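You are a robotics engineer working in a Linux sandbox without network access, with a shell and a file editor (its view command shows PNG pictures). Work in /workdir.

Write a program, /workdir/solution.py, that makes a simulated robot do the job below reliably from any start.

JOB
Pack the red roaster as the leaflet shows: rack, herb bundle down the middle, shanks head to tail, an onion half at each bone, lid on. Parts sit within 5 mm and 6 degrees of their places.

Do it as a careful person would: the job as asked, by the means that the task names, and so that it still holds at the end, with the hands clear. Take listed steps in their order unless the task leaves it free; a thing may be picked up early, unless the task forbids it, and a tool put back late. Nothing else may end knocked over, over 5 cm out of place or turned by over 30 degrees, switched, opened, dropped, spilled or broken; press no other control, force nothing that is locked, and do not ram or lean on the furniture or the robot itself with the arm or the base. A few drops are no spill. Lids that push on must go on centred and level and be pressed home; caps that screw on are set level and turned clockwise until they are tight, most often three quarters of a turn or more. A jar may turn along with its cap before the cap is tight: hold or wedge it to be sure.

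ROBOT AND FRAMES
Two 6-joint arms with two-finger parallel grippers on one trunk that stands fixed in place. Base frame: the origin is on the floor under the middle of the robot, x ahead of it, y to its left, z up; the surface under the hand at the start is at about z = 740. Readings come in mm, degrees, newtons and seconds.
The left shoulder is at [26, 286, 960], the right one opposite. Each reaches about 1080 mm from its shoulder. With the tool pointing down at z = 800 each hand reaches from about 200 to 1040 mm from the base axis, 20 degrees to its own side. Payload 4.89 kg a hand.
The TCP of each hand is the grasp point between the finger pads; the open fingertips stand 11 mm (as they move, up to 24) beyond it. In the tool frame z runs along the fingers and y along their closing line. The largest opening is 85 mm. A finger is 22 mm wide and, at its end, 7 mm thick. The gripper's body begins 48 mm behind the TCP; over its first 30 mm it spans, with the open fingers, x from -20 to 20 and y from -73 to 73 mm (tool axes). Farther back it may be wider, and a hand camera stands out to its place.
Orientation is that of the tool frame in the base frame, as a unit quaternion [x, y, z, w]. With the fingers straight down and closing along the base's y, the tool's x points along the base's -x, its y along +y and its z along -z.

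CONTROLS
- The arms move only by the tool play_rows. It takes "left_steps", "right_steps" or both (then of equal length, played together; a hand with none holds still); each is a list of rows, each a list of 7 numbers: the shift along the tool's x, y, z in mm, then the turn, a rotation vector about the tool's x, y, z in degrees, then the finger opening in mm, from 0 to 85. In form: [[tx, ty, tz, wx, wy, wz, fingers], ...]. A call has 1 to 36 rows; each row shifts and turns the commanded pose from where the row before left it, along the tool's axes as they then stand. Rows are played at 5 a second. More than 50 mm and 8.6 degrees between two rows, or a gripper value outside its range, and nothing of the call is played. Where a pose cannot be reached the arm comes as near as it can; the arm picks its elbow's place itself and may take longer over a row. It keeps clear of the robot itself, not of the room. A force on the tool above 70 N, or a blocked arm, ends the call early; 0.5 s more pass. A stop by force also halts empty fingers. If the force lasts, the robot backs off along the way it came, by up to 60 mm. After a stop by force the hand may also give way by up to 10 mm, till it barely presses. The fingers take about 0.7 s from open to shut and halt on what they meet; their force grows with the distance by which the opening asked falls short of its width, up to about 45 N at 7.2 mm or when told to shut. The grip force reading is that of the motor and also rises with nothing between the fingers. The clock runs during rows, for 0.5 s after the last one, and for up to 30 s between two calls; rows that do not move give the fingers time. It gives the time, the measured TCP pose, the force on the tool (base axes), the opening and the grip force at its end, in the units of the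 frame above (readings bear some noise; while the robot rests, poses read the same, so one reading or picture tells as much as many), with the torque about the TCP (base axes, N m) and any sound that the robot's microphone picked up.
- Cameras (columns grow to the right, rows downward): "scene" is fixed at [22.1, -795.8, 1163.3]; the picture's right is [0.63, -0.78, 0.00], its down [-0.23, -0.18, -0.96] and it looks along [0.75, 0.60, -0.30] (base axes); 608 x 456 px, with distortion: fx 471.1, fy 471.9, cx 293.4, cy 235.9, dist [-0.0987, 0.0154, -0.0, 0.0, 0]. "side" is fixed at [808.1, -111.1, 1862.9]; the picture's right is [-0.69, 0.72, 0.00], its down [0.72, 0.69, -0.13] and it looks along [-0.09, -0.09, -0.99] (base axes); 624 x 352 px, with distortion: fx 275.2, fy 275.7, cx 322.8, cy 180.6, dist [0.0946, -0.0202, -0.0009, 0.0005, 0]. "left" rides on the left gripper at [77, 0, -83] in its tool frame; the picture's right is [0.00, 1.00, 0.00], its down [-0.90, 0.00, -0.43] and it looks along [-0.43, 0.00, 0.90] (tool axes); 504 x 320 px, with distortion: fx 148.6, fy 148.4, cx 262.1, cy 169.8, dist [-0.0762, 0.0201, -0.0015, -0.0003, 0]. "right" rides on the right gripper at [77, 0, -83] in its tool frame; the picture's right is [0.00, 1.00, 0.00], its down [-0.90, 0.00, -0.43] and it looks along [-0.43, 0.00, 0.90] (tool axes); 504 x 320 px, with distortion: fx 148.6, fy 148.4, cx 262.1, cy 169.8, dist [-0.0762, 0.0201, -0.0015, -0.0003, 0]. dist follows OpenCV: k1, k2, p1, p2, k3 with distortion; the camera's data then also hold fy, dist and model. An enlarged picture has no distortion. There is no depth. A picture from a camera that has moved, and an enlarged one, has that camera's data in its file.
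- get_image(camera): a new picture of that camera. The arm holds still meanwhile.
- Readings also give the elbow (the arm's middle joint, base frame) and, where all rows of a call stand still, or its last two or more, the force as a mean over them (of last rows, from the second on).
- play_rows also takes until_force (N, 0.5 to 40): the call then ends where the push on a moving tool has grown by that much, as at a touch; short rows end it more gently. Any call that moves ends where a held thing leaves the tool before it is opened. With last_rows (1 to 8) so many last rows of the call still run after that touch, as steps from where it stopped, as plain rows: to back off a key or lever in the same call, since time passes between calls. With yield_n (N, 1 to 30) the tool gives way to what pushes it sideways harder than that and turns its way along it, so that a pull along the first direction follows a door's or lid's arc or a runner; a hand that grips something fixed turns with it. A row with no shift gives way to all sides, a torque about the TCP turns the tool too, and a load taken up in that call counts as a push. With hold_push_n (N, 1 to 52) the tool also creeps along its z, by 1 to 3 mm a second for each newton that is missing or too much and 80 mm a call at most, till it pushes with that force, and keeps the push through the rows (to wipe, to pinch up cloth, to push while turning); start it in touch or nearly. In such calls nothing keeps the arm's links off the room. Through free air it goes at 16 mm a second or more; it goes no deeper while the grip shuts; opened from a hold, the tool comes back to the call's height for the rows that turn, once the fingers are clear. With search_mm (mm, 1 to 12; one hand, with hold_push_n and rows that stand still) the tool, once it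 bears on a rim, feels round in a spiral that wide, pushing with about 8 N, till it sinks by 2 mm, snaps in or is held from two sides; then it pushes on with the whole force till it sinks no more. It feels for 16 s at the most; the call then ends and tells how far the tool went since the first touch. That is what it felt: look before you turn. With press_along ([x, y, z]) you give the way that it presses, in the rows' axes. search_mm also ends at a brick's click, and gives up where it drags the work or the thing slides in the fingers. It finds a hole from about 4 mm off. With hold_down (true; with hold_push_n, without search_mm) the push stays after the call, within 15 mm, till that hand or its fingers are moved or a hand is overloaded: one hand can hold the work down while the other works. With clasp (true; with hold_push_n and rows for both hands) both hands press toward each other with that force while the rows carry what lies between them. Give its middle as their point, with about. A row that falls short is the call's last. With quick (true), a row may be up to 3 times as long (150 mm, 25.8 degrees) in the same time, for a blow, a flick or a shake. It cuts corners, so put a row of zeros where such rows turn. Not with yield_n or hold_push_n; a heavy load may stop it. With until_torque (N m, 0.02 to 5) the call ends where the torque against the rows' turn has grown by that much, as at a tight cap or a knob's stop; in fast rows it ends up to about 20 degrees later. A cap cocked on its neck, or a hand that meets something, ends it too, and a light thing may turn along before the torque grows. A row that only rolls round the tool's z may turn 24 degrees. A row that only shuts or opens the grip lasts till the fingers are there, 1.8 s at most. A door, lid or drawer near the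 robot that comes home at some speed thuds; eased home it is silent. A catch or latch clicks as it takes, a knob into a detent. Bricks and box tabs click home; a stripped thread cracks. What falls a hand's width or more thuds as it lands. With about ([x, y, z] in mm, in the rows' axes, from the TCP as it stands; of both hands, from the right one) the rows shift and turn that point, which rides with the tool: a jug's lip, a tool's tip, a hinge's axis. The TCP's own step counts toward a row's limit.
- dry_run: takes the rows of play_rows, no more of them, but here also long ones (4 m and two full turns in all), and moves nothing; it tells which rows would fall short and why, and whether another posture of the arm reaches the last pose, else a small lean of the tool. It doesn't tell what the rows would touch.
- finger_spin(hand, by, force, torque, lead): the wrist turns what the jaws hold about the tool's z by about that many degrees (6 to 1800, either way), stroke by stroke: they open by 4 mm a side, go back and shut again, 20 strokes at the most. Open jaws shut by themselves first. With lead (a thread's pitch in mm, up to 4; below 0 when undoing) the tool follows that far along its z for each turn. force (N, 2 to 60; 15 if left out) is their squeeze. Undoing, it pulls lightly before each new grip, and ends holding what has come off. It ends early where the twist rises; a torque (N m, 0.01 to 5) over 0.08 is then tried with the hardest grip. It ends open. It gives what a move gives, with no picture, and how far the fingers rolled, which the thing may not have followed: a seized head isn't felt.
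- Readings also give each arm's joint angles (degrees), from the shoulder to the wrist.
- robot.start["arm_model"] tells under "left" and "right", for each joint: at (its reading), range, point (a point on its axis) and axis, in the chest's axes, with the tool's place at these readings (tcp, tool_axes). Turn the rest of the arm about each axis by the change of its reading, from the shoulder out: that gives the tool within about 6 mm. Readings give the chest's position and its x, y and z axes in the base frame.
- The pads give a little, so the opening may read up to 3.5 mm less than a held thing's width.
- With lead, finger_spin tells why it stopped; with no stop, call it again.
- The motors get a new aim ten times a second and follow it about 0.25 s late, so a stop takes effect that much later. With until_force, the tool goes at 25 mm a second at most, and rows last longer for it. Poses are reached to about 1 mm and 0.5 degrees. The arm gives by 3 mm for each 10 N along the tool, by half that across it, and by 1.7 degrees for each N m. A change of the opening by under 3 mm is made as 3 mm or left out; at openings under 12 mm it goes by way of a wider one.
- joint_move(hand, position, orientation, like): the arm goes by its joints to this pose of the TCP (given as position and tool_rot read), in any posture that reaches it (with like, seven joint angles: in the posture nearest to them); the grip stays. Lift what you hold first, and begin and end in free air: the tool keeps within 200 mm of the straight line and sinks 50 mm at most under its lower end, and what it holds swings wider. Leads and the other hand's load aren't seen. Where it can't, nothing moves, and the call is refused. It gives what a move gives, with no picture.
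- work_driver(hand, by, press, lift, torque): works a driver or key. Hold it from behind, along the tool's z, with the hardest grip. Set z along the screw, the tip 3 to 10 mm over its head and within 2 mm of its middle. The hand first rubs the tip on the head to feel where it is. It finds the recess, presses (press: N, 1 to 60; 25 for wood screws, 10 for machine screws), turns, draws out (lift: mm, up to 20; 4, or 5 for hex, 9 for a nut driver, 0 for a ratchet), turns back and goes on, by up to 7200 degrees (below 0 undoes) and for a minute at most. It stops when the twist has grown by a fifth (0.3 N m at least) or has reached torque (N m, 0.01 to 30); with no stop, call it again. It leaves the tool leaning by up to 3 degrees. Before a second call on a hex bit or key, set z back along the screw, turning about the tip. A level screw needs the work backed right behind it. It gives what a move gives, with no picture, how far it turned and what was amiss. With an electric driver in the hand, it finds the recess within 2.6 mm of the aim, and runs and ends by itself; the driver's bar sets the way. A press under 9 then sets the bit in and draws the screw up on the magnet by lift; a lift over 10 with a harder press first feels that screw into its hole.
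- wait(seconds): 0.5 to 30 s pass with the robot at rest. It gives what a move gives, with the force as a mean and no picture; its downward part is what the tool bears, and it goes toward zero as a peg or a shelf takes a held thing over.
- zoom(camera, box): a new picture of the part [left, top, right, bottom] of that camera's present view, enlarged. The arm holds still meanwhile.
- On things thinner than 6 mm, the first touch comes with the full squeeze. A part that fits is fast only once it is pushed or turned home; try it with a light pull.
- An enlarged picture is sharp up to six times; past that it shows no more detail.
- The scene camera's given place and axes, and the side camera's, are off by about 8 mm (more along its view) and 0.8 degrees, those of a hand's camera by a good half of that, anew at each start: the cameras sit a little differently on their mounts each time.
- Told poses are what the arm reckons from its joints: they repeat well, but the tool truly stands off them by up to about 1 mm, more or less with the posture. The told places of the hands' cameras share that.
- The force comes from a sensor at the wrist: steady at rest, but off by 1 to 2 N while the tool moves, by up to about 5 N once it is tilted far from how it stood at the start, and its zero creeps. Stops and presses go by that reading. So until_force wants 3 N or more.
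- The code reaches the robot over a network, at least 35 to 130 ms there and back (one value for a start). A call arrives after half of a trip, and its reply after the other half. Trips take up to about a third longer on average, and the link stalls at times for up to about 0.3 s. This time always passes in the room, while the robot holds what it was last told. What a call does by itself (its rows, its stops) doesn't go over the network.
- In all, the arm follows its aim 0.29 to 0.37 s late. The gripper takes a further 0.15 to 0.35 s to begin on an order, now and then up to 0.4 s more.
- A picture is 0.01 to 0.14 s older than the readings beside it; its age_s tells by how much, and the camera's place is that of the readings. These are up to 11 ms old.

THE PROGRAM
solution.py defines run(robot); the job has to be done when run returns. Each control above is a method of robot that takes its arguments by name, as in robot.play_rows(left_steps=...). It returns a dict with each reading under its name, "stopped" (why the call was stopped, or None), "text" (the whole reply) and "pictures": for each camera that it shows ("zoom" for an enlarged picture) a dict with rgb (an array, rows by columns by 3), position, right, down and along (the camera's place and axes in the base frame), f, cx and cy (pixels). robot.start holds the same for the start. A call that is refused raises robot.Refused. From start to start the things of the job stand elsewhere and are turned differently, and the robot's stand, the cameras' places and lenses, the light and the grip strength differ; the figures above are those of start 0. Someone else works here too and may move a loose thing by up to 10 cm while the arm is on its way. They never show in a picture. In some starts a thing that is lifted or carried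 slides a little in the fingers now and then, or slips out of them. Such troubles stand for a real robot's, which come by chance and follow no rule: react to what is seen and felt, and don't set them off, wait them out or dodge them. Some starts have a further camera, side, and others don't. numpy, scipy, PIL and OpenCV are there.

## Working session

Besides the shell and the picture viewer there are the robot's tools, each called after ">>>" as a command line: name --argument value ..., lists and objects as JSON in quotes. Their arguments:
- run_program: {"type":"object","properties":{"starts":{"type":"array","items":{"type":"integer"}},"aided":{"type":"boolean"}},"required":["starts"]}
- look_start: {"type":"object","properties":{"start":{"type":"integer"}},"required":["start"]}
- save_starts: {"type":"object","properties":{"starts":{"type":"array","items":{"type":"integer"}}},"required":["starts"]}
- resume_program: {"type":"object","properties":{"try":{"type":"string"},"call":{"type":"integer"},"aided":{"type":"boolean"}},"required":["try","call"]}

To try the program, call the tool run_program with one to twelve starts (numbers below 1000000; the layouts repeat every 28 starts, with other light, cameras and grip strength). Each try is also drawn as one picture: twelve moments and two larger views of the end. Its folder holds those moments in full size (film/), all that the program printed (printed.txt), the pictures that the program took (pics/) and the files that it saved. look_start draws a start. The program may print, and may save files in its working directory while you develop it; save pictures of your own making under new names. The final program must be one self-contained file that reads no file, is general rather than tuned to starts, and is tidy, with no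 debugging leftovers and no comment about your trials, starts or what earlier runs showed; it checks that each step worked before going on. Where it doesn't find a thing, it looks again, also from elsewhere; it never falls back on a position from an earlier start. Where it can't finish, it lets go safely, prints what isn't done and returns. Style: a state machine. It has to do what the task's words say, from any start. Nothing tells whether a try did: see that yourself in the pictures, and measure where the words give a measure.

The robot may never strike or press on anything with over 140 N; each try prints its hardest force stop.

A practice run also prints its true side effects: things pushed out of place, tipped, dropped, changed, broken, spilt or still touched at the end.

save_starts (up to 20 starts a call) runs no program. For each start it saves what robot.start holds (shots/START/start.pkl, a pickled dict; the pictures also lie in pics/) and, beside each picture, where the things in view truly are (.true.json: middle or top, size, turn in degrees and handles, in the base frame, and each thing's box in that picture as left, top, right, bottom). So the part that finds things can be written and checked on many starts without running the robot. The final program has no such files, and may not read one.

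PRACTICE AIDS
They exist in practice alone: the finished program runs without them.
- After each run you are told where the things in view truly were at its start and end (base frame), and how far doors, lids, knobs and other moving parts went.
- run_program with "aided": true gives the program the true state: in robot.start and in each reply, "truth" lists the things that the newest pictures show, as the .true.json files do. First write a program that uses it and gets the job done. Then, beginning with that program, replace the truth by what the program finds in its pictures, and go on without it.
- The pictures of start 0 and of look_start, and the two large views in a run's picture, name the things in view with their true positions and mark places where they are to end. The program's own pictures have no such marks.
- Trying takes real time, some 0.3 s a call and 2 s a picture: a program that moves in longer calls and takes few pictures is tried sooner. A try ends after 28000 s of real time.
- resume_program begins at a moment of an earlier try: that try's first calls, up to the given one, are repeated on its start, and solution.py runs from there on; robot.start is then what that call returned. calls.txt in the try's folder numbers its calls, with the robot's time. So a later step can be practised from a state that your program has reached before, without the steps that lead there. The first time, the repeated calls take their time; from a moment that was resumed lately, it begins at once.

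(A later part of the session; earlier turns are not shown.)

```bash
cd /workdir && cat src/e_job.py
```

```text
# ---------------------------------------------------------------------------------------------
# The job

Slot = namedtuple("Slot", "name shape pose")        # pose: in the roaster's frame

SLOTS = (
    Slot("rack", RACK, shift(0, 0, DECK)),
    Slot("herb bundle", HERB, shift(0, 0, DECK + HERB.rest)),
    Slot("left shank", SHANK, level(-28, 41, DECK + SHANK.rest, 0)),
    Slot("right shank", SHANK, level(28, -41, DECK + SHANK.rest, 180)),
    Slot("far onion half", ONION, shift(70, 38, DECK + ONION.rest)),
    Slot("near onion half", ONION, shift(-70, -38, DECK + ONION.rest)),
    Slot("lid", LID, shift(0, 0, LID_SEAT)),
)
COUNTS = {ROASTER: 1, LID: 1, RACK: 1, SHANK: 2, ONION: 2, HERB: 1}

FIRST_LOOKS = ((800, -50), (800, 200), (800, -350), (680, -50), (900, 50))  # all over the table
RACK_LOOKS = ((420, 15, 0), (300, 30, -1), (260, 42, 0), (300, 30, 1),      # distance, slant, side
              (200, 8, 0))
NARROWEST = 12.2            # on their way to a narrower opening the fingers would let go
MOST_SETBACKS, MOST_TRANSFERS = 50, 90
BAD_FITS = (ValueError, cv2.error)      # what a fit to a picture with nothing in it may raise


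class Job:
    """A state machine. Each state is a method that returns the next one, or None at the end.

        find_rack -> calibrate -> take_stock -> inspect -> choose -> finish
        choose -> aim -> measure -> make_plan -> grasp -> carry -> set_down -> inspect
        choose -> search -> inspect          the part that is due has not been seen
        aim -> nudge                         there is no grip on it
        any state -> recover -> take_stock   a check has failed
    """

    def __init__(self, robot):
        self.robot = robot
        self.left, self.right = Arm(robot, "left"), Arm(robot, "right")
        self.arm = self.left
        self.things = []
        self.hints = {}             # for each shape, where to begin looking for a missing one
        self.filled = {}            # for each filled slot's name, the thing in it
        self.spots = []             # places where food may be put down: (position, cost)
        self.homes = {}             # where the rack and the lid stood on the table
        self.calibrated = []
        self.slots = []             # the empty slots of the step in hand
        self.line = []              # things to move for that step, of which one is enough
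        self.queue = []             # those of them that have not been tried yet
        self.thing = None           # the one whose turn it is
        self.arms = []              # the arms that may take it, the better one first
        self.plan = None
        self.in_hand = None         # pose of the held thing in the tool frame
        self.fruitless = []         # the shapes sought in vain on the whole table
        self.most_filled = 0
        self.mishaps = 0            # since the job last got further
        self.alarms = 0             # checks in a row at which something seemed to have moved
        self.setbacks = self.transfers = 0

    def run(self):
        state = self.find_rack
        while state and self.setbacks < MOST_SETBACKS + 3:
            try:
                state = state()
            except (Retry, self.robot.Refused, *BAD_FITS) as trouble:
                print(f"Setback: {trouble}")
                self.setbacks += 1
                state = self.recover if self.setbacks < MOST_SETBACKS else self.finish
            except GiveUp as reason:
                print(f"Cannot go on: {reason}")
                self.setbacks = max(self.setbacks + 1, MOST_SETBACKS)
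                state = self.finish
        missing = [slot.name for slot in SLOTS if slot.name not in self.filled]
        print("Not in place: " + ", ".join(missing) if missing else "The roaster is packed.")

    # -- What is known ---------------------------------------------------------------------

    def known(self, shape):
        return [thing for thing in self.things if thing.shape is shape]

    def lacks(self, shape):
        return len(self.known(shape)) < COUNTS[shape]

    def others(self, thing):
        return [other for other in self.things if other is not thing]

    def forget(self, thing):
        self.things = self.others(thing)
        self.hints[thing.shape] = thing.pose[:2, 3]
        self.vacate(thing)

    def vacate(self, thing):
        self.filled = {name: other for name, other in self.filled.items() if other is not thing}

    @property
    def roaster(self):
        return self.known(ROASTER)[0]

    def in_roaster(self, pose):
        return not self.lacks(ROASTER) and oval_distance(
            apply(inverse(self.roaster.pose), [pose[:3, 3]]), 121, 86)[0] < 0

    def covers(self, thing):
        """Whether a rack or lid lies on the roaster or leans on it."""
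        return (thing.shape.firm and thing.pose[2, 3] > TABLE + 40
                and gap(thing.pose, self.roaster.pose) < 200)

    def contents(self):
        return [thing for thing in self.things
                if thing.shape is not ROASTER and self.in_roaster(thing.pose)]

    def move_roaster(self, pose):
        """Take a new measure of the roaster; what lies in it goes along."""
        pose = min((pose @ turn for turn in ROASTER.turns()),
                   key=lambda turned: abs(wrap(yaw_of(turned) - yaw_of(self.roaster.pose))))
        change = pose @ inverse(self.roaster.pose)
        for thing in self.contents() + [self.roaster]:
            thing.pose = change @ thing.pose

    def fills(self, thing, slot):
        """Whether a thing lies well in a slot. At first it has to lie better than is asked."""
        error = inverse(self.roaster.pose @ slot.pose) @ thing.pose
        turned = 0.0 if thing.shape is ONION else abs(wrap(yaw_of(error), thing.shape.period))
        settled = thing.corrections >= 2 or self.filled.get(slot.name) is thing
        most_off, most_turned = (4.0, 5.0) if settled else (3.0, 3.5)
        return (thing.shape is slot.shape and thing.is_level
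                and np.linalg.norm(error[:3, 3]) < most_off and turned < most_turned)

    # -- Looking ---------------------------------------------------------------------------

    def use(self, arm):
        """One arm works at a time, with the other one out of its way."""
        if arm is not self.arm:
            self.arm.park()
            self.arm = arm

    def nearer_arm(self, point):
        """The right arm, which serves the roaster, unless the point is too far for it."""
        spare = [arm.reach(placed(DOWN, point))[0] for arm in (self.right, self.left)]
        return self.right if spare[0] > min(-30.0, spare[1]) and point[1] < 330 else self.left

    def look(self, arm, point, radius, distance, slant=8.0, aside=0.0, swing=0.0):
        self.use(arm)
        arm.go(arm.viewpoint(point, distance, slant, aside, swing))
        return arm.picture(ball(point, radius, 30))

    def look_twice(self, arm, point, radius, distance, aside):
        """A picture from either side; after a mishap from new places, in case of glare."""
        chance = np.random.default_rng(self.setbacks)
        slant, swing = chance.uniform((-4, -40), (14, 40)) if self.mishaps else (8.0, 0.0)
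        first = aside if arm.pose[1, 3] > point[1] else -aside
        return [self.look(arm, point, radius, distance, slant, angle, swing)
                for angle in (first, -first)]

    def without_others(self, views, thing):
        """The views with all other food marked as out of sight."""
        for other in self.others(thing):
            views = [other.shape.hide(view, other.pose) for view in views]
        return views

    def refit(self, thing, views):
        """Measure a thing in two pictures. False if they do not show it near its last place."""
        shape, views = thing.shape, self.without_others(views, thing)
        fits = [shape.measure(views, thing.pose)] + shape.locate(views, thing.pose[:3, 3], 30)
        pose, share = shape.best(views, fits)
        if share < shape.least_share or gap(pose, thing.pose) > 45:
            return False
        supports = (DECK,) if self.in_roaster(pose) and not shape.firm else shape.supports
        flat = shape.flattened(views, pose, share, supports)
        thing.pose, thing.is_level = (pose, False) if flat is None else (flat, True)
        return True

    def find_rim(self, views):
        """The roaster's pose, near its last one, and the share of its rim that fits."""
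        last = self.roaster.pose
        guesses = [last] + ROASTER.candidates(views[0], last[:3, 3], 120)[:2]
        return max((ROASTER.measure(views, guess) for guess in guesses), key=lambda fit: fit[1])

    def scan(self, point, half, aside=16):
        """Look for whatever is missing, round a point of the table."""
        point = np.r_[point, TABLE + 25]
        views = self.look_twice(self.nearer_arm(point), point, half + 10, 200 + 0.85 * half, aside)
        for shape in COUNTS:
            rest = self.without_others(views, None)
            for pose, _ in shape.locate(rest, point, half) if self.lacks(shape) else ():
                taken = any(gap(pose, thing.pose) < 60 if shape.firm else
                            thing.shape.distance(apply(inverse(thing.pose), [pose[:3, 3]]))[0] < 0
                            for thing in self.things if thing.shape is shape or not shape.firm)
                if self.lacks(shape) and not taken:
                    self.things.append(Thing(shape, pose))

    def seek(self, shape, scans):
        """Make these scans, for as long as a thing of this shape is missing."""
        for scan in scans:
            if self.lacks(shape):
                self.scan(*scan)

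    def seek_everywhere(self, shape):
        x = self.homes[RACK][0, 3]
        places = list(itertools.product((x - 130, x + 90), range(-520, 521, 208)))
        places.sort(key=lambda place: np.linalg.norm(place - self.hints[shape]))
        self.seek(shape, [(place, 160) for place in places])

    def verify(self, is_unmoved, name):
        """Act on a single picture's word that something has moved, unless it always says so."""
        if not is_unmoved and self.alarms < 2:
            self.alarms += 1
            raise Retry(f"the {name} has moved")

    def glance(self, border):
        """One picture of the thing whose turn it is, from where the hand stands."""
        thing = self.thing
        view = self.arm.picture(ball(thing.pose[:3, 3], thing.shape.size + border, 30))
        return self.without_others([view], thing)

    def check_thing(self):
        """See that the thing still lies where it is to be gripped."""
        shape, start = self.thing.shape, self.plan.start
        pose, share = shape.fit(self.glance(20), start, (10, 10, 1, 0.5, 0.5, 10), (8, 5, 3, 2.5))
        self.verify(share > 0.7 * shape.least_share and gap(pose, start) < 5, shape.name)

    def check_load(self):
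        """See whether the thing has slid in the fingers, and allow for that."""
        shape, guess = self.thing.shape, self.thing.pose
        pose, share = shape.fit(self.glance(10), guess, (8, 1, 4, 1, 10, 2), (8, 5, 3, 2.5))
        slide, turn = np.linalg.norm(untwist(inverse(guess) @ pose).reshape(2, 3), axis=1)
        if share > 0.7 * shape.least_share and (shape is RACK or slide > 5 or turn > 7):
            self.in_hand = inverse(self.arm.pose) @ pose

    def check_roaster(self):
        """See that the roaster still stands under the food in the hand."""
        view = self.arm.picture(apply(self.roaster.pose, ROASTER.points))
        pose, share = self.find_rim([self.thing.shape.hide(view, self.thing.pose)])
        self.verify(share > 0.35 and gap(pose, self.roaster.pose) < 5, ROASTER.name)

    # -- Handling --------------------------------------------------------------------------

    def feel_for(self, tool, **options):
        """Bring the open fingers to a tool pose. If they meet something, note where."""
        arm = self.arm
        arm.move(tool, **options)
        if miss_of(arm.pose, tool) > 3:
            self.thing.bumps.extend(fingertips(arm.pose, arm.opening))
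            raise Retry(f"the fingers did not get to the {self.thing.shape.name}")

    def close_on_food(self, width):
        """Send the fingers well inside a width: at a mere touch they may shut with full force."""
        arm, bite = self.arm, self.thing.shape.bite
        arm.fingers(width - bite)
        if arm.squeeze < 1 and arm.asked - bite > NARROWEST:
            arm.fingers(arm.asked - bite)

    def holds(self):
        """Whether the thing is in the hand. A slack grip on food is taken up in small steps."""
        arm, shape = self.arm, self.thing.shape
        for _ in range(0 if shape.firm else 4):
            lack = shape.squeeze - arm.squeeze
            if lack < 2.5 or arm.squeeze < 1 or arm.asked <= NARROWEST:
                break
            arm.fingers(max(NARROWEST, arm.asked - min(lack / 3.5, 2.5)))
        return arm.squeeze > 2.5 and arm.opening > 0.5 * self.plan.grip.hold.width

    def check_hold(self):
        if not self.holds():
            raise Retry(f"the {self.thing.shape.name} has left the hand")

    def hover(self, tool):
        """The tool pose over this one at which the hand and its load pass over everything."""
        rise = max(0.0, TRAVEL - tool[2, 3])
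        if self.in_hand is not None:
            lowest = apply(tool @ self.in_hand, self.thing.shape.points)[:, 2].min()
            rise = max(rise, TABLE + 112 - lowest)
        return self.arm.within_reach(raised(tool, rise))

    def rise(self):
        """Lift the hand clear of everything, straight up for a start."""
        start = self.arm.pose
        if start[2, 3] < TRAVEL - 10:
            over = raised(start, min(LIFT, TRAVEL - start[2, 3]))
            self.arm.move(over, self.hover(start), step=20)

    def feel_down(self, tool):
        """Lower the load toward a tool pose until it rests. Gives how far over the pose that is."""
        arm, touch = self.arm, self.thing.shape.touch
        clear = LIFT if self.mishaps or any(map(self.lacks, COUNTS)) else 35.0
        arm.go(self.hover(tool), raised(tool, LIFT), raised(tool, clear), step=15)
        if arm.move(raised(tool, 6), step=3.0, until_force=touch):
            self.check_hold()
            arm.go(raised(arm.pose, 6))
        arm.move(raised(tool, 4), raised(tool, -12), step=0.8, until_force=touch)
        return arm.pose[2, 3] - tool[2, 3]

    def let_go(self, margin):
        """Open each finger by a margin, and take the hand away."""
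        arm = self.arm
        self.thing.pose, self.in_hand = arm.pose @ self.in_hand, None
        arm.fingers(arm.opening + 2 * margin + 1)
        arm.go(backed(arm.pose), step=10)
        self.rise()

    def put_back(self):
        self.rise()
        self.feel_down(self.plan.start @ inverse(self.in_hand))
        self.let_go(self.plan.pick_margin)

    def empty_hand(self):
        """Put back what the hand holds, or note where it was lost; then lift the hand clear."""
        arm = self.arm
        if self.in_hand is not None and self.holds():
            self.put_back()
        elif self.in_hand is not None:
            self.thing.pose, self.in_hand = arm.pose @ self.in_hand, None
            self.forget(self.thing)
        if arm.pose[2, 3] < TRAVEL - 40:
            arm.fingers(max(arm.opening + 6, 20))
            arm.move(backed(arm.pose, 30), step=10)
        self.rise()

    def push(self, tool, way):
        """Lower the shut fingers to a tool pose, or until they press, and push along a way."""
        arm = self.arm
        arm.asked = 0.0
        arm.go(self.hover(backed(tool)))
        arm.go(backed(tool), backed(tool, 10), step=4.0, until_force=5.0)
        if arm.move(raised(tool, -4), step=0.8, until_force=3.5):
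            arm.go(raised(arm.pose, -2.0))
        arm.move(shift(*way) @ arm.pose, step=1.5, until_force=10.0)
        arm.move(shift(*-0.1 * way) @ arm.pose, backed(arm.pose, 30), step=10)
        self.rise()

    def spare_places(self):
        """Stances in which to put the thing down away from the roaster, for a better grip later."""
        thing, shape = self.thing, self.thing.shape
        if shape.firm:
            return [stance(shape, self.homes[shape] @ turn) for turn in shape.turns()
                    if shape in self.homes]
        chance, stances = np.random.default_rng(self.transfers), []
        yaws = [yaw_of(self.roaster.pose @ slot.pose) for slot in self.slots if slot.shape is shape]
        for (spot, cost), (laying, lean_cost), yaw in itertools.product(
                self.spots, shape.layings(thing.pose), range(0, 360, 30)):
            pose = raised(level(*spot, yaw), -apply(laying, shape.points)[:, 2].min()) @ laying
            turn = min((abs(wrap(yaw - wanted, shape.period)) for wanted in yaws), default=0)
            cost += lean_cost + 0.008 * turn + chance.uniform(0, 0.4 * self.mishaps)
            if clearance(apply(pose, shape.points[::7]), self.others(thing)) > 8:
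                stances.append(Stance(cost, pose, spot[2]))
        return stances

    # -- States ----------------------------------------------------------------------------

    def find_rack(self):
        """Look over the table for the rack's grid of holes."""
        for x, y in FIRST_LOOKS:
            point = np.array([x, y, TABLE + PLATE])
            view = self.look(self.nearer_arm(point), point, 260, 480, 18)
            for pose in RACK.guesses([view], point, 220):
                self.things = [Thing(RACK, placed(pose, (*pose[:2, 3], point[2])))]
                return self.calibrate
        raise GiveUp("the rack is nowhere to be seen")

    def calibrate(self):
        """Find how each camera sits on its hand, from pictures of the rack."""
        rack, = self.things
        for arm in (self.right, self.left):
            if arm in self.calibrated:
                continue
            swing, sightings = 70 - 12 * (self.setbacks % 4), []
            for distance, slant, side in RACK_LOOKS:
                view = self.look(arm, rack.pose[:3, 3], 125, distance, slant, swing=side * swing)
                found = find_holes(view, placed(np.eye(4), rack.pose[:3, 3]), (150, 150))
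                if found:
                    sightings.append((view, *found[1:]))
            if len(sightings) < 4:
                raise Retry("too few pictures show the rack")
            mount, pose, miss = calibrate(sightings)
            if miss > 0.8 + 0.2 * self.setbacks:
                raise Retry("the pictures of the rack do not agree")
            arm.mount, rack.pose = mount, pose
            self.calibrated.append(arm)
        self.homes[RACK] = rack.pose
        x, y = rack.pose[:2, 3]
        self.hints = {shape: np.array([x, y - 300] if shape.firm else [x + 20, y + 190])
                      for shape in COUNTS}
        return self.take_stock

    def take_stock(self):
        """Look for what is missing, where it is likeliest to be."""
        x, y = self.homes[RACK][:2, 3]
        for shape in reversed(COUNTS):
            place = np.minimum(self.hints[shape], [x + 160, 560])
            self.seek(shape, [(place, 240), (place, 130)])
        self.seek_everywhere(ROASTER)
        if self.lacks(ROASTER):
            raise GiveUp("the roaster is nowhere to be seen")
        if not self.spots:
            near = max(self.roaster.pose[0, 3] - 70, x - 105)
            self.spots = [((near + dx, y, TABLE), dx / 60) for dx in (0, 70, 140)]
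        return self.inspect

    def inspect(self):
        """Measure the roaster and what lies in it or on it."""
        roaster = self.roaster
        covers = [thing for thing in self.things if self.covers(thing)]
        middle = roaster.pose[:3, 3] + [0, 0, 70]
        views = self.look_twice(self.right, middle, 150, 260, 20 if covers else 12)
        if not covers:
            pose, share = self.find_rim(views)
            if share < ROASTER.least_share:
                self.forget(roaster)
                raise Retry("the roaster is not where it was")
            self.move_roaster(pose)
        food = [thing for thing in self.contents() if not thing.shape.firm]
        on_top = covers or food or self.contents()
        lost = [thing for thing in on_top if not self.refit(thing, views)]
        for thing in lost:
            self.forget(thing)
        if lost:
            raise Retry(f"the {lost[0].shape.name} is not where it was in the roaster")
        self.filled = {slot.name: thing for slot in SLOTS for thing in self.contents()
                       if self.fills(thing, slot)}
        return self.choose

    def choose(self):
        """Take the leaflet's first step that is not done, and a thing to do it with.

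        What lies askew in the roaster, or belongs to a later step, is moved first, from the top.
        """
        empty = [slot for slot in SLOTS if slot.name not in self.filled]
        if not empty:
            return self.finish
        self.transfers += 1
        if self.transfers > MOST_TRANSFERS:
            raise GiveUp("too many attempts")
        if len(self.filled) > self.most_filled:
            self.most_filled, self.mishaps = len(self.filled), 0
        shape = empty[0].shape
        self.slots = [slot for slot in empty if slot.shape is shape]
        later = SLOTS[SLOTS.index(self.slots[-1]) + 1:]
        for slot in later:
            if slot.shape is not shape:
                self.filled.pop(slot.name, None)
        loose = [thing for thing in self.things if thing not in self.filled.values()]
        strays = [thing for thing in self.contents() if thing in loose]
        if strays:
            strays.sort(key=lambda thing: thing.shape.rest - thing.pose[2, 3]
                        + 6 * (thing.shape is shape))
            return self.line_up(strays, self.contents())
        if self.lacks(shape) and self.fruitless.count(shape) < 2:
            return self.search
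        wanted = sorted((thing for thing in loose if thing.shape is shape),
                        key=lambda thing: gap(thing.pose, self.roaster.pose))
        if not wanted:
            raise GiveUp(f"no {shape.name} is to be seen")
        return self.line_up(wanted[:1], loose)

    def search(self):
        """Look in the roaster and all over the table for the part that is needed next."""
        shape, middle = self.slots[0].shape, self.roaster.pose[:2, 3]
        self.seek(shape, [(middle, 110, 8), (middle, 110, 22)])
        self.seek_everywhere(shape)
        if self.lacks(shape):
            self.fruitless.append(shape)
        return self.inspect

    def line_up(self, wanted, neighbours):
        """Line up the things that should be moved, then the food that may be in their way."""
        def away(thing):
            return gap(thing.pose, wanted[0].pose)

        self.line = wanted + sorted((thing for thing in neighbours if thing not in wanted
                                     and not thing.shape.firm and away(thing) < 110), key=away)
        self.queue = [thing for thing in self.line if len(thing.bumps) < 6]
        return self.aim

    def aim(self):
        """Turn to the next thing in the queue, and rank the arms for it."""
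        if not self.queue:
            return self.nudge
        thing = self.thing = self.queue.pop(0)
        first = self.right if thing.shape.firm else self.nearer_arm(thing.pose[:3, 3])
        self.arms = [first, self.left if first is self.right else self.right]
        return self.measure

    def nudge(self):
        """Nothing in the line can be gripped: push a piece of food toward free room."""
        for thing in self.line:
            thing.bumps = []
        food = [thing for thing in self.line if not thing.shape.firm]
        for thing in sorted(food, key=lambda thing: (thing.nudges, thing.shape.rest)):
            is_inside = self.in_roaster(thing.pose)
            self.use(self.right if is_inside else self.nearer_arm(thing.pose[:3, 3]))
            target = self.roaster.pose if is_inside else shift(*self.spots[0][0])
            plan = plan_nudge(self.arm, thing, self.others(thing), target, self.mishaps)
            if plan:
                thing.nudges += 1
                self.push(*plan)
                break
        raise Retry(f"no grip on the {self.line[0].shape.name}")

    def measure(self):
        """Look closely at the thing, with the camera of the arm that is to take it."""
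        thing, shape = self.thing, self.thing.shape
        if self.in_roaster(thing.pose):
            thing.corrections += 1
            self.arms = [self.right]
            self.use(self.right)
            return self.make_plan
        views = self.look_twice(self.arms[0], thing.pose[:3, 3], shape.size + 25,
                                max(230, 190 + shape.size), 20 if shape.firm else 25)
        before = thing.pose
        if not self.refit(thing, views):
            self.forget(thing)
            print(f"The {shape.name} is not where it was.")
            return self.take_stock
        if gap(before, thing.pose) > 15:
            return self.choose
        if shape.firm and thing.is_level and thing.pose[2, 3] < TABLE + 20:
            self.homes[shape] = thing.pose
        return self.make_plan

    def make_plan(self):
        """Plan to take the thing to its slot if it is due, else to a spare place."""
        arm, thing, shape = self.arms[0], self.thing, self.thing.shape
        others = self.others(thing)
        places = [self.roaster.pose @ slot.pose for slot in self.slots if slot.shape is shape]
        goals = [stance(shape, place @ turn, 0.005 * gap(thing.pose, place))
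                 for place in places for turn in shape.turns()]
        is_ready = shape is RACK or (not self.covers(thing) if shape is LID else thing.is_level)
        self.plan = None
        if goals and is_ready and arm is self.right and thing not in self.filled.values():
            self.plan = plan_transfer(arm, thing, goals, others, self.mishaps)
            self.mishaps += self.plan is None and thing.is_staged
        if not self.plan:
            self.plan = plan_transfer(arm, thing, self.spare_places(), others, self.mishaps)
        if self.plan:
            return self.grasp
        self.arms.pop(0)
        return self.measure if self.arms else self.aim

    def grasp(self):
        """Close the fingers on the thing, and check their opening and their force."""
        arm, thing, plan = self.arm, self.thing, self.plan
        shape, (entry, hold, _) = thing.shape, plan.grip
        tool = plan.start @ entry.tool
        arm.asked = entry.width + 2 * plan.pick_margin
        arm.go(self.hover(backed(tool)))
        self.feel_for(backed(tool), step=4.0, until_force=6.0)
        self.check_thing()
        self.feel_for(tool, step=2.5, until_force=5.0)
        if shape.firm:
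            arm.fingers(0)
        else:
            self.close_on_food(hold.width)
        if not self.holds() or not hold.width - 9 < arm.opening < entry.width + 6:
            thing.bumps.extend(fingertips(arm.pose, arm.opening))
            raise Retry(f"the fingers have not closed on the {shape.name} as they should")
        x, _, z = (inverse(arm.pose) @ tool)[:3, 3]     # along y the fingers have centred it
        self.in_hand = shift(x, 0, z) @ inverse(hold.tool)
        return self.carry

    def carry(self):
        """Bring the thing over its goal, and see that both are still as they were."""
        arm, thing, shape = self.arm, self.thing, self.thing.shape
        is_raised = thing.is_level and thing.pose[2, 3] - shape.rest > TABLE + BOARD / 2
        if is_raised and not shape.firm and not self.in_roaster(thing.pose):
            self.spots.append(((*thing.pose[:2, 3], TABLE + BOARD), 3.0))
        self.vacate(thing)
        thing.bumps = []
        arm.go(raised(arm.pose, LIFT), self.hover(arm.pose), step=20)
        self.check_hold()
        arm.go(self.hover(self.plan.goal @ inverse(self.in_hand)), step=30, turn=6)
        self.check_hold()
        thing.pose = arm.pose @ self.in_hand
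        if shape is not LID:
            self.check_load()
        if not shape.firm and self.in_roaster(self.plan.goal):
            self.check_roaster()
        self.alarms = 0
        return self.set_down

    def set_down(self):
        """Lower the thing until it rests. In the roaster it is let go only at its right height."""
        packing = self.in_roaster(self.plan.goal)
        height = self.feel_down(self.plan.goal @ inverse(self.in_hand))
        if packing and height > (6 if self.thing.shape is LID else 8):
            raise Retry(f"the {self.thing.shape.name} met something over its place")
        self.let_go(self.plan.put_margin)
        self.thing.is_staged = not packing
        is_near = packing or self.in_roaster(self.plan.start) or self.thing.shape.firm
        return self.inspect if is_near else self.choose

    def recover(self):
        """Get the hand empty and clear, and doubt what was near it."""
        if len(self.calibrated) < 2:
            return self.find_rack
        self.empty_hand()
        self.mishaps += 1
        return self.take_stock

    def finish(self):
        """Leave the hands empty and clear of everything."""
        self.empty_hand()
        self.arm.park()


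def run(robot):
    Job(robot).run()
```

```bash
cd /workdir && cat src/c_shapes.py
```

```text
# ---------------------------------------------------------------------------------------------
# Colours

def redness(image):
    red, blue = hues(image)
    return ramp(red, 0.45, 0.75) * ramp(blue, 0.25, 0.1)


def purpleness(image):
    red, blue = hues(image)
    return ramp(red + blue, 0.25, 0.55) * ramp(blue, 0.0, 0.12)


def disc(radius):
    return cv2.getStructuringElement(cv2.MORPH_ELLIPSE, (2 * int(radius) + 1,) * 2)


def dip(chart, width):
    """How far a map lies under its surroundings, in patches up to this many pixels wide."""
    return cv2.morphologyEx(blurred(chart, 0.5 + width / 40), cv2.MORPH_CLOSE, disc(width / 2),
                            borderType=cv2.BORDER_REPLICATE) - chart


def brownness(image, pace):
    """Patches of brown or green on a paler and greyer ground."""
    blue = hues(blurred(image, 2 / pace))[1]
    contrast = dip(np.log(image.min(2) + 6.0), 90 / pace) + 1.5 * dip(blue, 90 / pace)
    return ramp(contrast, 0.6, 1.0) * ramp(blue, -0.05, -0.2) * (1 - redness(image))


# ---------------------------------------------------------------------------------------------
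# Shapes: how each kind of thing looks, what room it takes and how it can be held

BOARD = 12.0                # top of the prep board over the table
RACK_FOOT = 4.0             # floor of the roaster over the table
DECK = RACK_FOOT + PLATE    # top of the rack's plate, in the roaster
LID_SEAT = 80.0             # foot of the lid, on the roaster

Jaws = namedtuple("Jaws", "tool width")         # tool: its pose in the part's frame
Grip = namedtuple("Grip", "entry hold cost")    # the jaws as they meet the part and as they hold it


def pinch(point, width, depth, lean=0.0, pitch=0.0, yaw=0.0, cost=0.0, skew=0.0):
    """The grip whose fingertips pass a point by this depth.

    With a skew the fingers meet the part at an angle, and swing it square as they close.
    """
    axes = turn_x(lean) @ turn_y(pitch) @ turn_z(yaw) @ DOWN @ shift(0, 0, depth - fingertip(width))
    return Grip(Jaws(shift(*point) @ turn_z(skew) @ axes, width + 0.5 * abs(skew)),
                Jaws(shift(*point) @ axes, width), cost)


def curve_normals(pixels):
    """The outward normals of a closed curve in a picture."""
    along = unit(np.roll(pixels, -1, 0) - np.roll(pixels, 1, 0))
    normals = np.c_[along[:, 1], -along[:, 0]]
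    return normals * np.sign(((pixels - pixels.mean(0)) * normals).sum())


def beyond(*overshoots):
    """The signed distance from a solid, given how far points lie past each of its faces."""
    overshoots = np.array(overshoots)
    return np.linalg.norm(np.maximum(overshoots, 0), axis=0) + np.minimum(overshoots.max(0), 0)


def box_distance(points, middle, half):
    return beyond(*(np.abs(points - middle) - half).T)


def oval_distance(points, half_x, half_y, power=3.1):
    """The signed distance from an upright superellipse, to first order."""
    x, y = np.abs(points[:, 0]) / half_x + 1e-6, np.abs(points[:, 1]) / half_y + 1e-6
    size = (x ** power + y ** power) ** (1 / power)
    slope = np.hypot((x / size) ** (power - 1) / half_x, (y / size) ** (power - 1) / half_y)
    return (size - 1) / slope


class Shape:
    """A kind of thing.

    Each kind has a name, a size (its radius), points on its surface, a plan (its outline from
    above) and a slack (how well edges fit it). It also tells its outline in a picture, maps of
    how much a picture looks like it, the distance of points from it, and its grips.
    """

    rest = 0.0              # height of the frame over what the part rests on
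    sight = 0.0             # height, in the frame, of the plane in which the part is looked for
    band = (4, 12)          # the strip round its plan that should look different from it
    period = 180            # the turn about z after which it is the same again
    supports = (0.0,)       # heights over the table that it may rest on
    level_tilt = 2.5        # how much a level part may seem to lean
    leeway = LOOSE
    least_share = 0.5       # of its outline, that has to fit the pictures
    firm = True             # whether it may be gripped with full force
    touch = 10.0            # N that show it has been set down

    @staticmethod
    def pallors(red, green, blue):
        """Measures of which one at least rises across the outline, from the part to its ground."""
        return [np.minimum(green, blue)]

    def turns(self):
        """The turns that leave the part as it was."""
        return [turn_z(yaw) for yaw in range(0, 360, self.period)]

    def hide(self, view, pose):
        """The view with this part marked as out of sight."""
        return view

    def fit(self, views, guess, leeway, spans=(10, 7, 4, 3, 2.5)):
        return fit_outline(self, views, guess, leeway, spans)

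    def measure(self, views, guess):
        """The pose near a guess that fits the pictures best, and the share that fits."""
        return self.fit(views, guess, self.leeway)

    def merit(self, views, pose, share):
        """How far a fit is to be believed."""
        return share

    def best(self, views, fits):
        return max(fits, key=lambda fit: self.merit(views, *fit))

    def candidates(self, view, middle, half):
        """Level poses near a point, at its height, that suit the picture; the best come first."""
        pace, extent = 2.0, np.abs(self.plan).max() + self.band[1]
        frame = shift(middle[0], middle[1], middle[2] + self.sight)
        image, in_sight, points = rectify(view, frame, (half + extent,) * 2, pace)
        inside, around = (np.where(in_sight, chart, blind).astype(np.float32)
                          for chart, blind in zip(self.maps(image, pace), (0.2, 0.4)))
        size = int(extent / pace) + 1
        yaws = np.arange(0, self.period, 4 if extent > 100 else 10)
        scores = []
        for yaw in yaws:
            stamp = np.zeros((2 * size + 1,) * 2, np.uint8)
            corners = (self.plan @ turn_z(yaw)[:2, :2].T / pace + size) * 8
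            cv2.fillPoly(stamp, [np.round(corners).astype(np.int32)], 1, shift=3)
            away = cv2.distanceTransform(1 - stamp, cv2.DIST_L2, 3) * pace
            band = (away > self.band[0]) & (away <= self.band[1])
            scores.append(cv2.filter2D(inside, -1, stamp / stamp.sum())
                          - cv2.filter2D(around, -1, band / band.sum()))
        best, turn = np.max(scores, 0), np.argmax(scores, 0)
        best[(np.abs(points - frame[:3, 3])[..., :2] > half).any(-1)] = -1
        found = []
        while best.max() > 0.3 and len(found) < 4:
            peak = np.unravel_index(np.argmax(best), best.shape)
            found.append(level(*points[peak][:2], middle[2], yaws[turn[peak]]))
            local = apply(inverse(found[-1]), points)[..., :2]
            best[(np.abs(local) < np.abs(self.plan).max(0) + 8).all(-1)] = -1
        return found

    def guesses(self, views, middle, half):
        """Poses near a point at which the candidates of two pictures meet."""
        lift = np.array([0, 0, self.sight])
        for support in self.supports if np.ptp(self.supports) > 20 else [np.mean(self.supports)]:
            place = middle[0], middle[1], TABLE + support + self.rest
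            for pair in itertools.product(*(self.candidates(view, place, half) for view in views)):
                point, miss = crossing(views, [pose[:3, 3] + lift for pose in pair])
                if miss < 10 and -20 < point[2] - self.sight - place[2] < 90:
                    yield placed(pair[0], point - lift)

    def locate(self, views, middle, half):
        """Every (pose, share) near a point in which two pictures show the part, best first."""
        fits = [self.measure(views, guess) for guess in self.guesses(views, middle, half)]
        return sorted((fit for fit in fits if fit[1] > self.least_share
                       and fit[0][2, 3] > TABLE + self.rest - 8), key=lambda fit: -fit[1])

    def seems_level(self, pose):
        return tilt_of(pose) < self.level_tilt

    def flattened(self, views, pose, share, supports):
        """The exact pose if the pictures show the part level on one of these supports, or None."""
        support = min(supports, key=lambda height: abs(TABLE + height + self.rest - pose[2, 3]))
        guess = level(pose[0, 3], pose[1, 3], TABLE + support + self.rest, yaw_of(pose))
        off = abs(guess[2, 3] - pose[2, 3])
        if off > 9 or tilt_of(pose) > max(14 * (not self.firm), self.level_tilt):
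            return None
        flat, flat_share = self.fit(views, guess, FLAT, (7, 4, 3, 2.5))
        return flat if off < 4.5 and self.seems_level(pose) or flat_share > share - 0.05 else None


class Roaster(Shape):
    """Known by the inner edge of its red rim. The frame lies in its foot, x along its length."""

    name, size, slack, sight, band = "roaster", 145.0, 1.0, 87.3, (0, 7)
    leeway = FLAT
    points = oval(120.4, 85.6, 3.09, 160) + [0, 0, sight]
    plan = points[:, :2]

    def outline(self, view, pose):
        return self.points, -curve_normals(view.project(apply(pose, self.points)))

    def maps(self, image, pace):
        line = np.maximum(redness(image), ramp(dip(-hues(image)[0], 12 / pace), 0.06, 0.16))
        return 1 - redness(image), 1 - cv2.dilate(line, disc(3 / pace))

    def measure(self, views, guess):
        return self.fit(views, placed(guess, (guess[0, 3], guess[1, 3], TABLE)), FLAT)

    def distance(self, points):
        """Points have to keep to the side of the wall that the lowest of them is on."""
        flare = 0.1 * np.clip(points[:, 2], 0, 88)
        outside = oval_distance(points, 111.6 + flare, 76.8 + flare) - 2.3
        wall = outside * np.sign(outside[np.argmin(points[:, 2])]) - 2.3
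        return np.minimum(beyond(wall, points[:, 2] - 88),
                          box_distance(np.abs(points), (133, 0, 76), (12, 36, 7)))


class Lid(Shape):
    """Known by the bead round its edge. The frame lies in its foot, x along its length."""

    name, size, slack, sight, band = "lid", 130.0, 1.5, 9.3, (3, 14)
    supports, touch = (0.0, LID_SEAT), 12.0
    points = oval(121.4, 86.4, 3.15, 160) + [0, 0, sight]
    plan = oval(126.3, 91.3, 3.15, 60)[:, :2]

    @staticmethod
    def pallors(red, green, blue):
        return [150 * (green + 4) / (red + 4)]

    def outline(self, view, pose):
        pixels = view.project(apply(pose, self.points))
        normals = curve_normals(pixels)
        return self.points - 4.9 * sight_planes(view, pixels, normals)[0] @ pose[:3, :3], normals

    def maps(self, image, pace):
        return (redness(image),) * 2

    def knob(self, view, middle, half):
        """A point on the line of sight to the darkest grey patch that has red round it."""
        pace = 2.0
        image, in_sight, points = rectify(view, shift(*middle[:2], TABLE + 90), (half, half), pace)
        dark = dip(np.log(image[..., 0] + 6), 70 / pace)
        grey = ramp(np.abs(hues(image)).sum(0), 0.7, 0.3)
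        score = blurred(dark * grey * in_sight, 10 / pace) * blurred(redness(image), 25 / pace)
        return points.reshape(-1, 3)[np.argmax(score)]

    def guesses(self, views, middle, half):
        """Level poses, and poses that lean every way under the knob."""
        yield from super().guesses(views, middle, half)
        point, miss = crossing(views, [self.knob(view, middle, half + 60) for view in views])
        if miss < 10 and TABLE + 58 < point[2] < TABLE + 170:
            for lean in np.r_[oval(20, 20, 2, 4), oval(42, 42, 2, 4)]:
                yield twist(np.r_[point, lean]) @ shift(0, 0, -52)

    def distance(self, points):
        return np.minimum(beyond(oval_distance(points, 126.3, 91.3), points[:, 2] - 34),
                          box_distance(points, (0, 0, 40), (19, 19, 20)))

    def grips(self, pose):
        return [pinch((0, 0, 52), 37.5, 18, yaw=yaw, cost=0.3 * (yaw != 0)) for yaw in (0, 90)]


class Rack(Shape):
    """Known by its holes. The frame lies in the top of its plate, x along its length."""

    name, size, rest, supports, touch = "rack", 115.0, PLATE, (0.0, RACK_FOOT), 9.0
    points = oval(109.5, 74.5, 3.1, 60)

    def guesses(self, views, middle, half):
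        """The first pose that any picture gives: flat on the table, higher up, or leaning."""
        planes = [shift(0, 0, PLATE), shift(0, 0, 80)] + [
            level(0, 0, 55, yaw) @ turn_x(40) for yaw in (0, 180, 90, 270)]
        for plane, view in itertools.product(planes, views):
            found = find_holes(view, shift(*middle[:2], TABLE) @ plane, (half + self.size,) * 2)
            if found:
                return [found[0]]
        return []

    def fit(self, views, guess, leeway, spans=None):
        holes, sightings = hole_points(HOLES), []
        for view in views:
            spots = hole_spots(view, guess, (self.size, 80))
            if len(spots):
                miss, index = cKDTree(spots).query(apply(guess, holes))
                sightings.append((view, holes[miss < 7], view.project(spots[index[miss < 7]])))
        if sum(len(points) for _, points, _ in sightings) < 8:
            return guess, 0.0
        pose, good = fit_holes(sightings, guess, leeway)
        in_sight = sum(view.sees(view.project(apply(pose, holes))).sum() for view in views)
        return pose, good.sum() / max(in_sight, 15)

    def distance(self, points):
        """From the two upright handles."""
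        return box_distance(np.abs(points), (79, 0, 26), (13, 2, 27))

    def grips(self, pose):
        """By the edges of a handle, which keeps the rack from sagging; else by its faces."""
        return ([pinch((-79, 0, 32), 26.0, 0, yaw=yaw) for yaw in (-90, 90)]
                + [pinch((-79, 0, 16), 4.0, 0, yaw=yaw, cost=4) for yaw in (0, 180)])


class Food(Shape):
    """A solid of rings round an axis, with the frame in its middle.

    A ring is its place on the axis, its radius, and the radius's waves: cos, sin and cos 2.
    """

    supports, level_tilt, firm, touch = (0.0, BOARD), 5.0, False, 3.5
    bite = 6.5              # how far under its width the fingers are sent
    squeeze = 12.0          # N that hold it well and do it no harm
    axis, rings = np.eye(4), ()

    def __init__(self):
        rings = np.array([ring + (0,) * (5 - len(ring)) for ring in self.rings], float)
        run = np.r_[0, np.cumsum(np.hypot(*np.diff(rings[:, :2], axis=0).T))]
        self.profile = np.stack([np.interp(np.linspace(0, run[-1], int(run[-1] / 2)), run, column)
                                 for column in rings.T], 1)
        self.angles = np.arange(0.0, 360.0, 5.0)
        cos, sin = np.cos(np.radians(self.angles)), np.sin(np.radians(self.angles))
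        radii = self.profile[:, 1:] @ [np.ones_like(cos), cos, sin, cos * cos - sin * sin]
        along = self.profile[:, :1] + np.zeros_like(radii)
        self.skin = apply(self.axis, np.stack([along, radii * cos, radii * sin], -1))
        self.skin[..., 2] = np.maximum(self.skin[..., 2], -self.rest)
        self.points = self.skin.reshape(-1, 3)
        self.plan = cv2.convexHull(self.points[:, :2].astype(np.float32))[:, 0]
        self.size = float(np.linalg.norm(self.points, axis=1).max())

    def ring(self, along):
        """The radius at places on the axis, and the two offsets of the ring's middle."""
        return [np.interp(along, self.profile[:, 0], column) for column in self.profile.T[1:4]]

    def silhouette(self, view, pose):
        """The part's mask in a picture, and the pixels of its points."""
        pixels = view.project(apply(pose, self.skin))
        mask = np.zeros(view.free.shape, np.uint8)
        for ring in range(0, len(pixels) - 1, 2):
            fill_hull(mask, pixels[ring:ring + 3].reshape(-1, 2), 1)
        return mask, pixels.reshape(-1, 2)

    def hide(self, view, pose):
        view = copy.copy(view)
        view.free = view.free * (1 - self.silhouette(view, pose)[0])
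        return view

    def outline(self, view, pose):
        mask, pixels = self.silhouette(view, pose)
        contours = cv2.findContours(mask, cv2.RETR_EXTERNAL, cv2.CHAIN_APPROX_NONE)[0]
        if not contours or len(max(contours, key=len)) < 30:
            return np.zeros((0, 3)), np.zeros((0, 2))
        curve = gaussian_filter1d(max(contours, key=len)[:, 0] * 1.0, 3, axis=0, mode="wrap")
        normals = curve_normals(curve)
        in_frame = ((curve > 3) & (curve < view.size - 4)).all(1)
        keep = np.nonzero(in_frame)[0][::1 + len(curve) // 200]
        nearest = cKDTree(pixels).query(curve[keep] + 12 * normals[keep])[1]
        return self.points[nearest], normals[keep]

    def distance(self, points):
        along, y, z = apply(self.axis.T, points).T
        radius, middle_y, middle_z = self.ring(along)
        return beyond(np.hypot(y - middle_y, z - middle_z) - radius - 1.0,
                      np.abs(along) - self.profile[-1, 0])

    def rested(self, views, pose):
        """The pose, moved along the line of sight until the part is down on a board or the rack."""
        sight = unit(sum(unit(view.eye - pose[:3, 3]) for view in views))
        return shift(*sight * -self.afloat(pose) / sight[2]) @ pose

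    def afloat(self, pose):
        """How far the part would hang over the highest thing that it is likely to rest on."""
        return max(0.0, apply(pose, self.points)[:, 2].min() - TABLE - DECK)

    def merit(self, views, pose, share):
        return share * (1 - 0.3 * ramp(self.afloat(pose), 2, 12))

    def layings(self, pose):
        """Orientations in which to lay the part down, each with a cost for not being upright."""
        return [(np.eye(4), 0.0)]


class Shank(Food):
    """x runs to the bone; upright, the herb crust lies between +y and +z."""

    name, slack, period, rest, least_share, squeeze = "shank", 2.0, 360, 26.0, 0.42, 19.0
    leeway = (40, 40, 40, 0.02, 20, 40)
    rings = (
        (-62.5, 4.2, -0.5, -2.0), (-59, 12.3, 0.3, -2.8), (-55, 17.0, 0.4, -3.4, -0.5),
        (-50, 20.3, 0.5, -3.0, -0.9), (-44, 23.4, 0.5, -2.8, -1.1), (-37, 24.8, 0.1, -2.9, -1.6),
        (-30, 25.4, -0.1, -3.5, -1.3), (-22, 26.1, 0.5, -3.7, -0.3), (-14, 24.7, 0.5, -2.7, -0.3),
        (-6, 22.7, 1.1, -1.6, -0.8), (2, 20.0, 0.7, -1.9, -1.2), (10, 17.7, 0.2, -2.3, -1.0),
        (18, 15.4, -0.9, -2.9), (26, 13.0, 0.3, -3.3), (34, 10.9, 2.1, -3.5), (41, 9.5, 0.8, -2.7),
        (46, 7.7, 0.9, -2.5), (50, 5.3, 0.5, -3.6), (54, 5.2, 0.4, -4.0), (58, 6.6, 0.4, -4.2),
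        (62.5, 6.7, 0.5, -4.0),
    )

    @staticmethod
    def pallors(red, green, blue):
        return [np.minimum(green, blue), 150 * (blue + 4) / (np.maximum(red, green) + 4)]

    def maps(self, image, pace):
        return (brownness(image, pace),) * 2

    def crust_turn(self, views, pose):
        """The turn about x that lays the model's crust on the one seen."""
        skin = self.skin[(self.profile[:, 0] > -50) & (self.profile[:, 0] < 28)]
        points, outward = apply(pose, skin), unit(skin * [0, 1, 1]) @ pose[:3, :3].T
        votes = np.zeros(len(self.angles))
        for view in views:
            pixels = view.project(points)
            facing = ramp((outward * unit(view.eye - points)).sum(-1), 0.2, 0.6) * view.sees(pixels)
            red, blue = np.subtract(hues(sample(view.colour, pixels)), view.cast()[:, None, None])
            votes += (facing * ramp(blue, 0.0, -0.25) * np.clip((0.14 - red) / 0.1, -1, 1)).sum(0)
        turns = np.arange(-180.0, 180.0)
        crust = ramp(np.abs(wrap(self.angles - 45 - turns[:, None])), 58, 42)
        return turn_x(turns[np.argmax(crust @ votes)])

    def measure(self, views, guess):
        pose = self.fit(views, guess, self.leeway)[0]
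        guesses = [pose, self.rested(views, pose)] if self.afloat(pose) > 3 else [pose]
        rolled = [pose @ self.crust_turn(views, pose) for pose in guesses]
        fits = [self.fit(views, pose, self.leeway, (6, 4, 2.5)) for pose in rolled]
        return self.best(views, fits)

    def seems_level(self, pose):
        return abs(pitch_of(pose)) < 3.5

    def layings(self, pose):
        """A shank on its side is rolled back in steps that the wrist can lean through."""
        roll = roll_of(pose)
        step = roll if abs(roll) < 58 else np.sign(roll) * min(56, abs(roll) / 2 + 12)
        return [(turn_x(roll - part * step), 8 * (1 - part))
                for part in ((1, 0.5, 0) if abs(roll) > 15 else (1,))]

    def grips(self, pose):
        """By the thick end, or by the taper where the fingers need room: that is less sure."""
        thick = itertools.product((-24, -14), (0, -12, 12, -25, 25), (8, 4, 0))
        taper = itertools.product((4, 7, 10, 13, 16), (0, -5, 5, -10, 10, -16, 16), (4, 0))
        found = []
        for (along, pitch, depth), lean, yaw in itertools.product(
                (*thick, *taper), np.linspace(-37.5, 37.5, 13), (0, 180)):
            lean = lean - roll_of(pose)
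            middle = np.r_[along, self.ring(along)[1:]]
            axes = turn_x(lean) @ turn_y(pitch)
            local = (self.points - middle) @ axes[:3, :3]
            across = local[(np.abs(local[:, 0]) < 11) & (local[:, 2] > -depth), 1]
            middle += axes[:3, 1] * (across.max() + across.min()) / 2
            width = np.ptp(across) + np.interp(along, (0, 13), (1.0, 3.0))
            cost = 0.1 * max(0, along + 10) + {8: 0.0, 4: 0.4, 0: 3.0}[depth]
            found.append(pinch(middle, width, depth, lean, pitch, yaw, cost))
        return found


class Onion(Food):
    """z runs from the flat base up to the cut face."""

    name, slack, period, rest, axis = "onion half", 1.2, 5, 14.0, turn_y(-90)
    leeway, least_share = (40, 40, 40, 15, 15, 0.02), 0.45
    rings = ((-14, 20.7), (-9, 22.0), (-4, 22.2), (0, 21.4), (4, 20.3), (9, 18.2), (14, 14.5))
    face = oval(14.4, 14.4, 2, 48) + [0, 0, 14]

    @staticmethod
    def pallors(red, green, blue):
        return [np.minimum(green, blue), 300 * (green + 4) / (red + blue + 8)]

    def outline(self, view, pose):
        """The outline of the skin, and the edge of the cut face where skin shows beyond it."""
        points, normals = super().outline(view, pose)
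        eye = unit(apply(inverse(pose), view.eye))
        skin = (points[:, 2] < 12) | (eye[2] < 0.1)
        shows = (unit(self.face + [0, 0, 4]) @ eye > 0.25) & (eye[2] > 0.4)
        inward = -curve_normals(view.project(apply(pose, self.face)))
        return np.r_[points[skin], self.face[shows]], np.r_[normals[skin], inward[shows]]

    def maps(self, image, pace):
        purple = purpleness(image)
        pink = ramp(np.add(*hues(image)), 0.06, 0.16) * cv2.dilate(purple, disc(25 / pace))
        return pink * (1 - redness(image)), purple

    def likeness(self, views, pose):
        """How well the pictures show pale flesh on the cut face, and dark skin elsewhere."""
        matches = [np.zeros(1)]
        for view in views:
            skin = self.silhouette(view, pose)[0]
            shown = skin * view.free > 0
            if apply(inverse(pose), view.eye)[2] > self.rest:
                fill_hull(skin, view.project(apply(pose, self.face)), 0)
            if shown.any():
                light = np.log(view.colour[shown][:, 1] + 6)
                flesh = ramp(light - np.percentile(light, 20), 0.6, 1.0)
                matches.append(np.abs(flesh - skin[shown]))
        return np.concatenate(matches).mean()

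    def merit(self, views, pose, share):
        """Upside down it looks much as it does at a steep lean, in which it would not rest."""
        odds = 1.09 if tilt_of(pose) > 179 else 1.0
        return super().merit(views, pose, share) * self.likeness(views, pose) ** 4 * odds

    def measure(self, views, guess):
        """Where the guess does not fit well, the onion half may have toppled."""
        fits = [self.fit(views, guess, self.leeway)]
        if self.merit(views, *fits[0]) < 0.4:
            leeway = (40, 40, 40, 40, 40, 0.02)
            for tilt, yaw in [(0, 0), (180, 0), *itertools.product((60, 120), range(0, 360, 60))]:
                pose = level(*guess[:3, 3], yaw) @ turn_y(tilt)
                fits.append(self.fit(views, pose, leeway))
                fits.append(self.fit(views, self.rested(views, pose), leeway, (7, 5, 4, 3, 2.5)))
        pose = self.best(views, fits)[0]
        if tilt_of(pose) > 90:
            upturned = self.rested(views, placed(DOWN, pose[:3, 3]))
            fits.append(self.fit(views, upturned, (40, 40, 3, 0.02, 0.02, 0.02)))
        return self.best(views, fits)

    def layings(self, pose):
        """Let go at under 60 degrees it falls onto its base; from upside down it takes two goes."""
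        tilt = tilt_of(pose)
        if tilt < 30:
            return super().layings(pose)
        costs = ({0: 0.0, 20: 0.5, 35: 1.5, 48: 3.5, 62: 12.0, 120: 15.0} if tilt < 135 else
                 {112: 0.0, 122: 1.0, 180: 15.0})
        return [(turn_y(sign * rest), cost) for rest, cost in costs.items() for sign in (1, -1)]

    def grips(self, pose):
        """The higher the fingertips, the more room they leave and the less sure is their hold.

        Toppled, it is taken across its skin from any side, or by its two faces.
        """
        if tilt_of(pose) >= 30:
            return ([pinch((0, 0, -5), 45.5, depth, 0, pitch, 0, 0.4 * (8 - depth))
                     for depth, pitch in itertools.product((8, 3), range(-180, 180, 8))]
                    + [pinch((0, 0, 0), 28.5, depth, 0, 90, yaw, 2 - 0.4 * depth)
                       for depth, yaw in itertools.product((2, -2, -5), (-90, 90))])
        heights = (5, 45.5, 0.0), (10, 45.0, 0.3), (12, 44.3, 1.2), (15, 42.5, 4.5)
        return [pinch((along, 0, -6), width, 8 - height, lean, pitch, yaw, cost + 0.05 * along)
                for (height, width, cost), (pitch, along), lean, yaw in itertools.product(
                    heights, ((0, 0), (-5, 0), (-10, 4), (-24, 0)), (0, -4, 4), (0, 180))]


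class Herb(Food):
    """x runs along the bundle."""

    name, slack, rest, band, bite, squeeze = "herb bundle", 1.5, 9.0, (4, 18), 5.0, 8.0
    leeway = (40, 40, 40, 0.02, 20, 40)
    rings = ((-45, 4.0), (-41, 6.8), (-36, 8.8), (36, 8.8), (41, 6.8), (45, 4.0))

    def maps(self, image, pace):
        brown = brownness(image, pace)
        green = brown * ramp(np.add(*hues(image)), -0.2, -0.4)
        return brown * cv2.dilate(green, disc(4 / pace)), brown

    def grips(self, pose):
        """Square across it; or, at the end of the arm's reach, slanting at its near end."""
        square = [pinch((along, 0, 0), 19.5, depth, lean, pitch,
                        cost=0.06 * abs(along) + 0.5 * (5 - depth) + (lean / 14) ** 2)
                  for along, lean, pitch, depth in itertools.product(
                      (0, -12, 12, -24, 24), range(-21, 22, 7), range(-40, 41, 10), (5, 2.5, 0))]
        far = [pinch((-22, 0, 0), 19.5, depth, 0, pitch, cost=4 + 0.04 * abs(skew), skew=skew)
               for (pitch, depth), skew in itertools.product(
                   ((-30, 1), (-40, 0), (-50, -1)), (-15, 15, -30, 30, -45, 45))]
        return square + far


ROASTER, LID, RACK, SHANK, ONION, HERB = Roaster(), Lid(), Rack(), Shank(), Onion(), Herb()
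```

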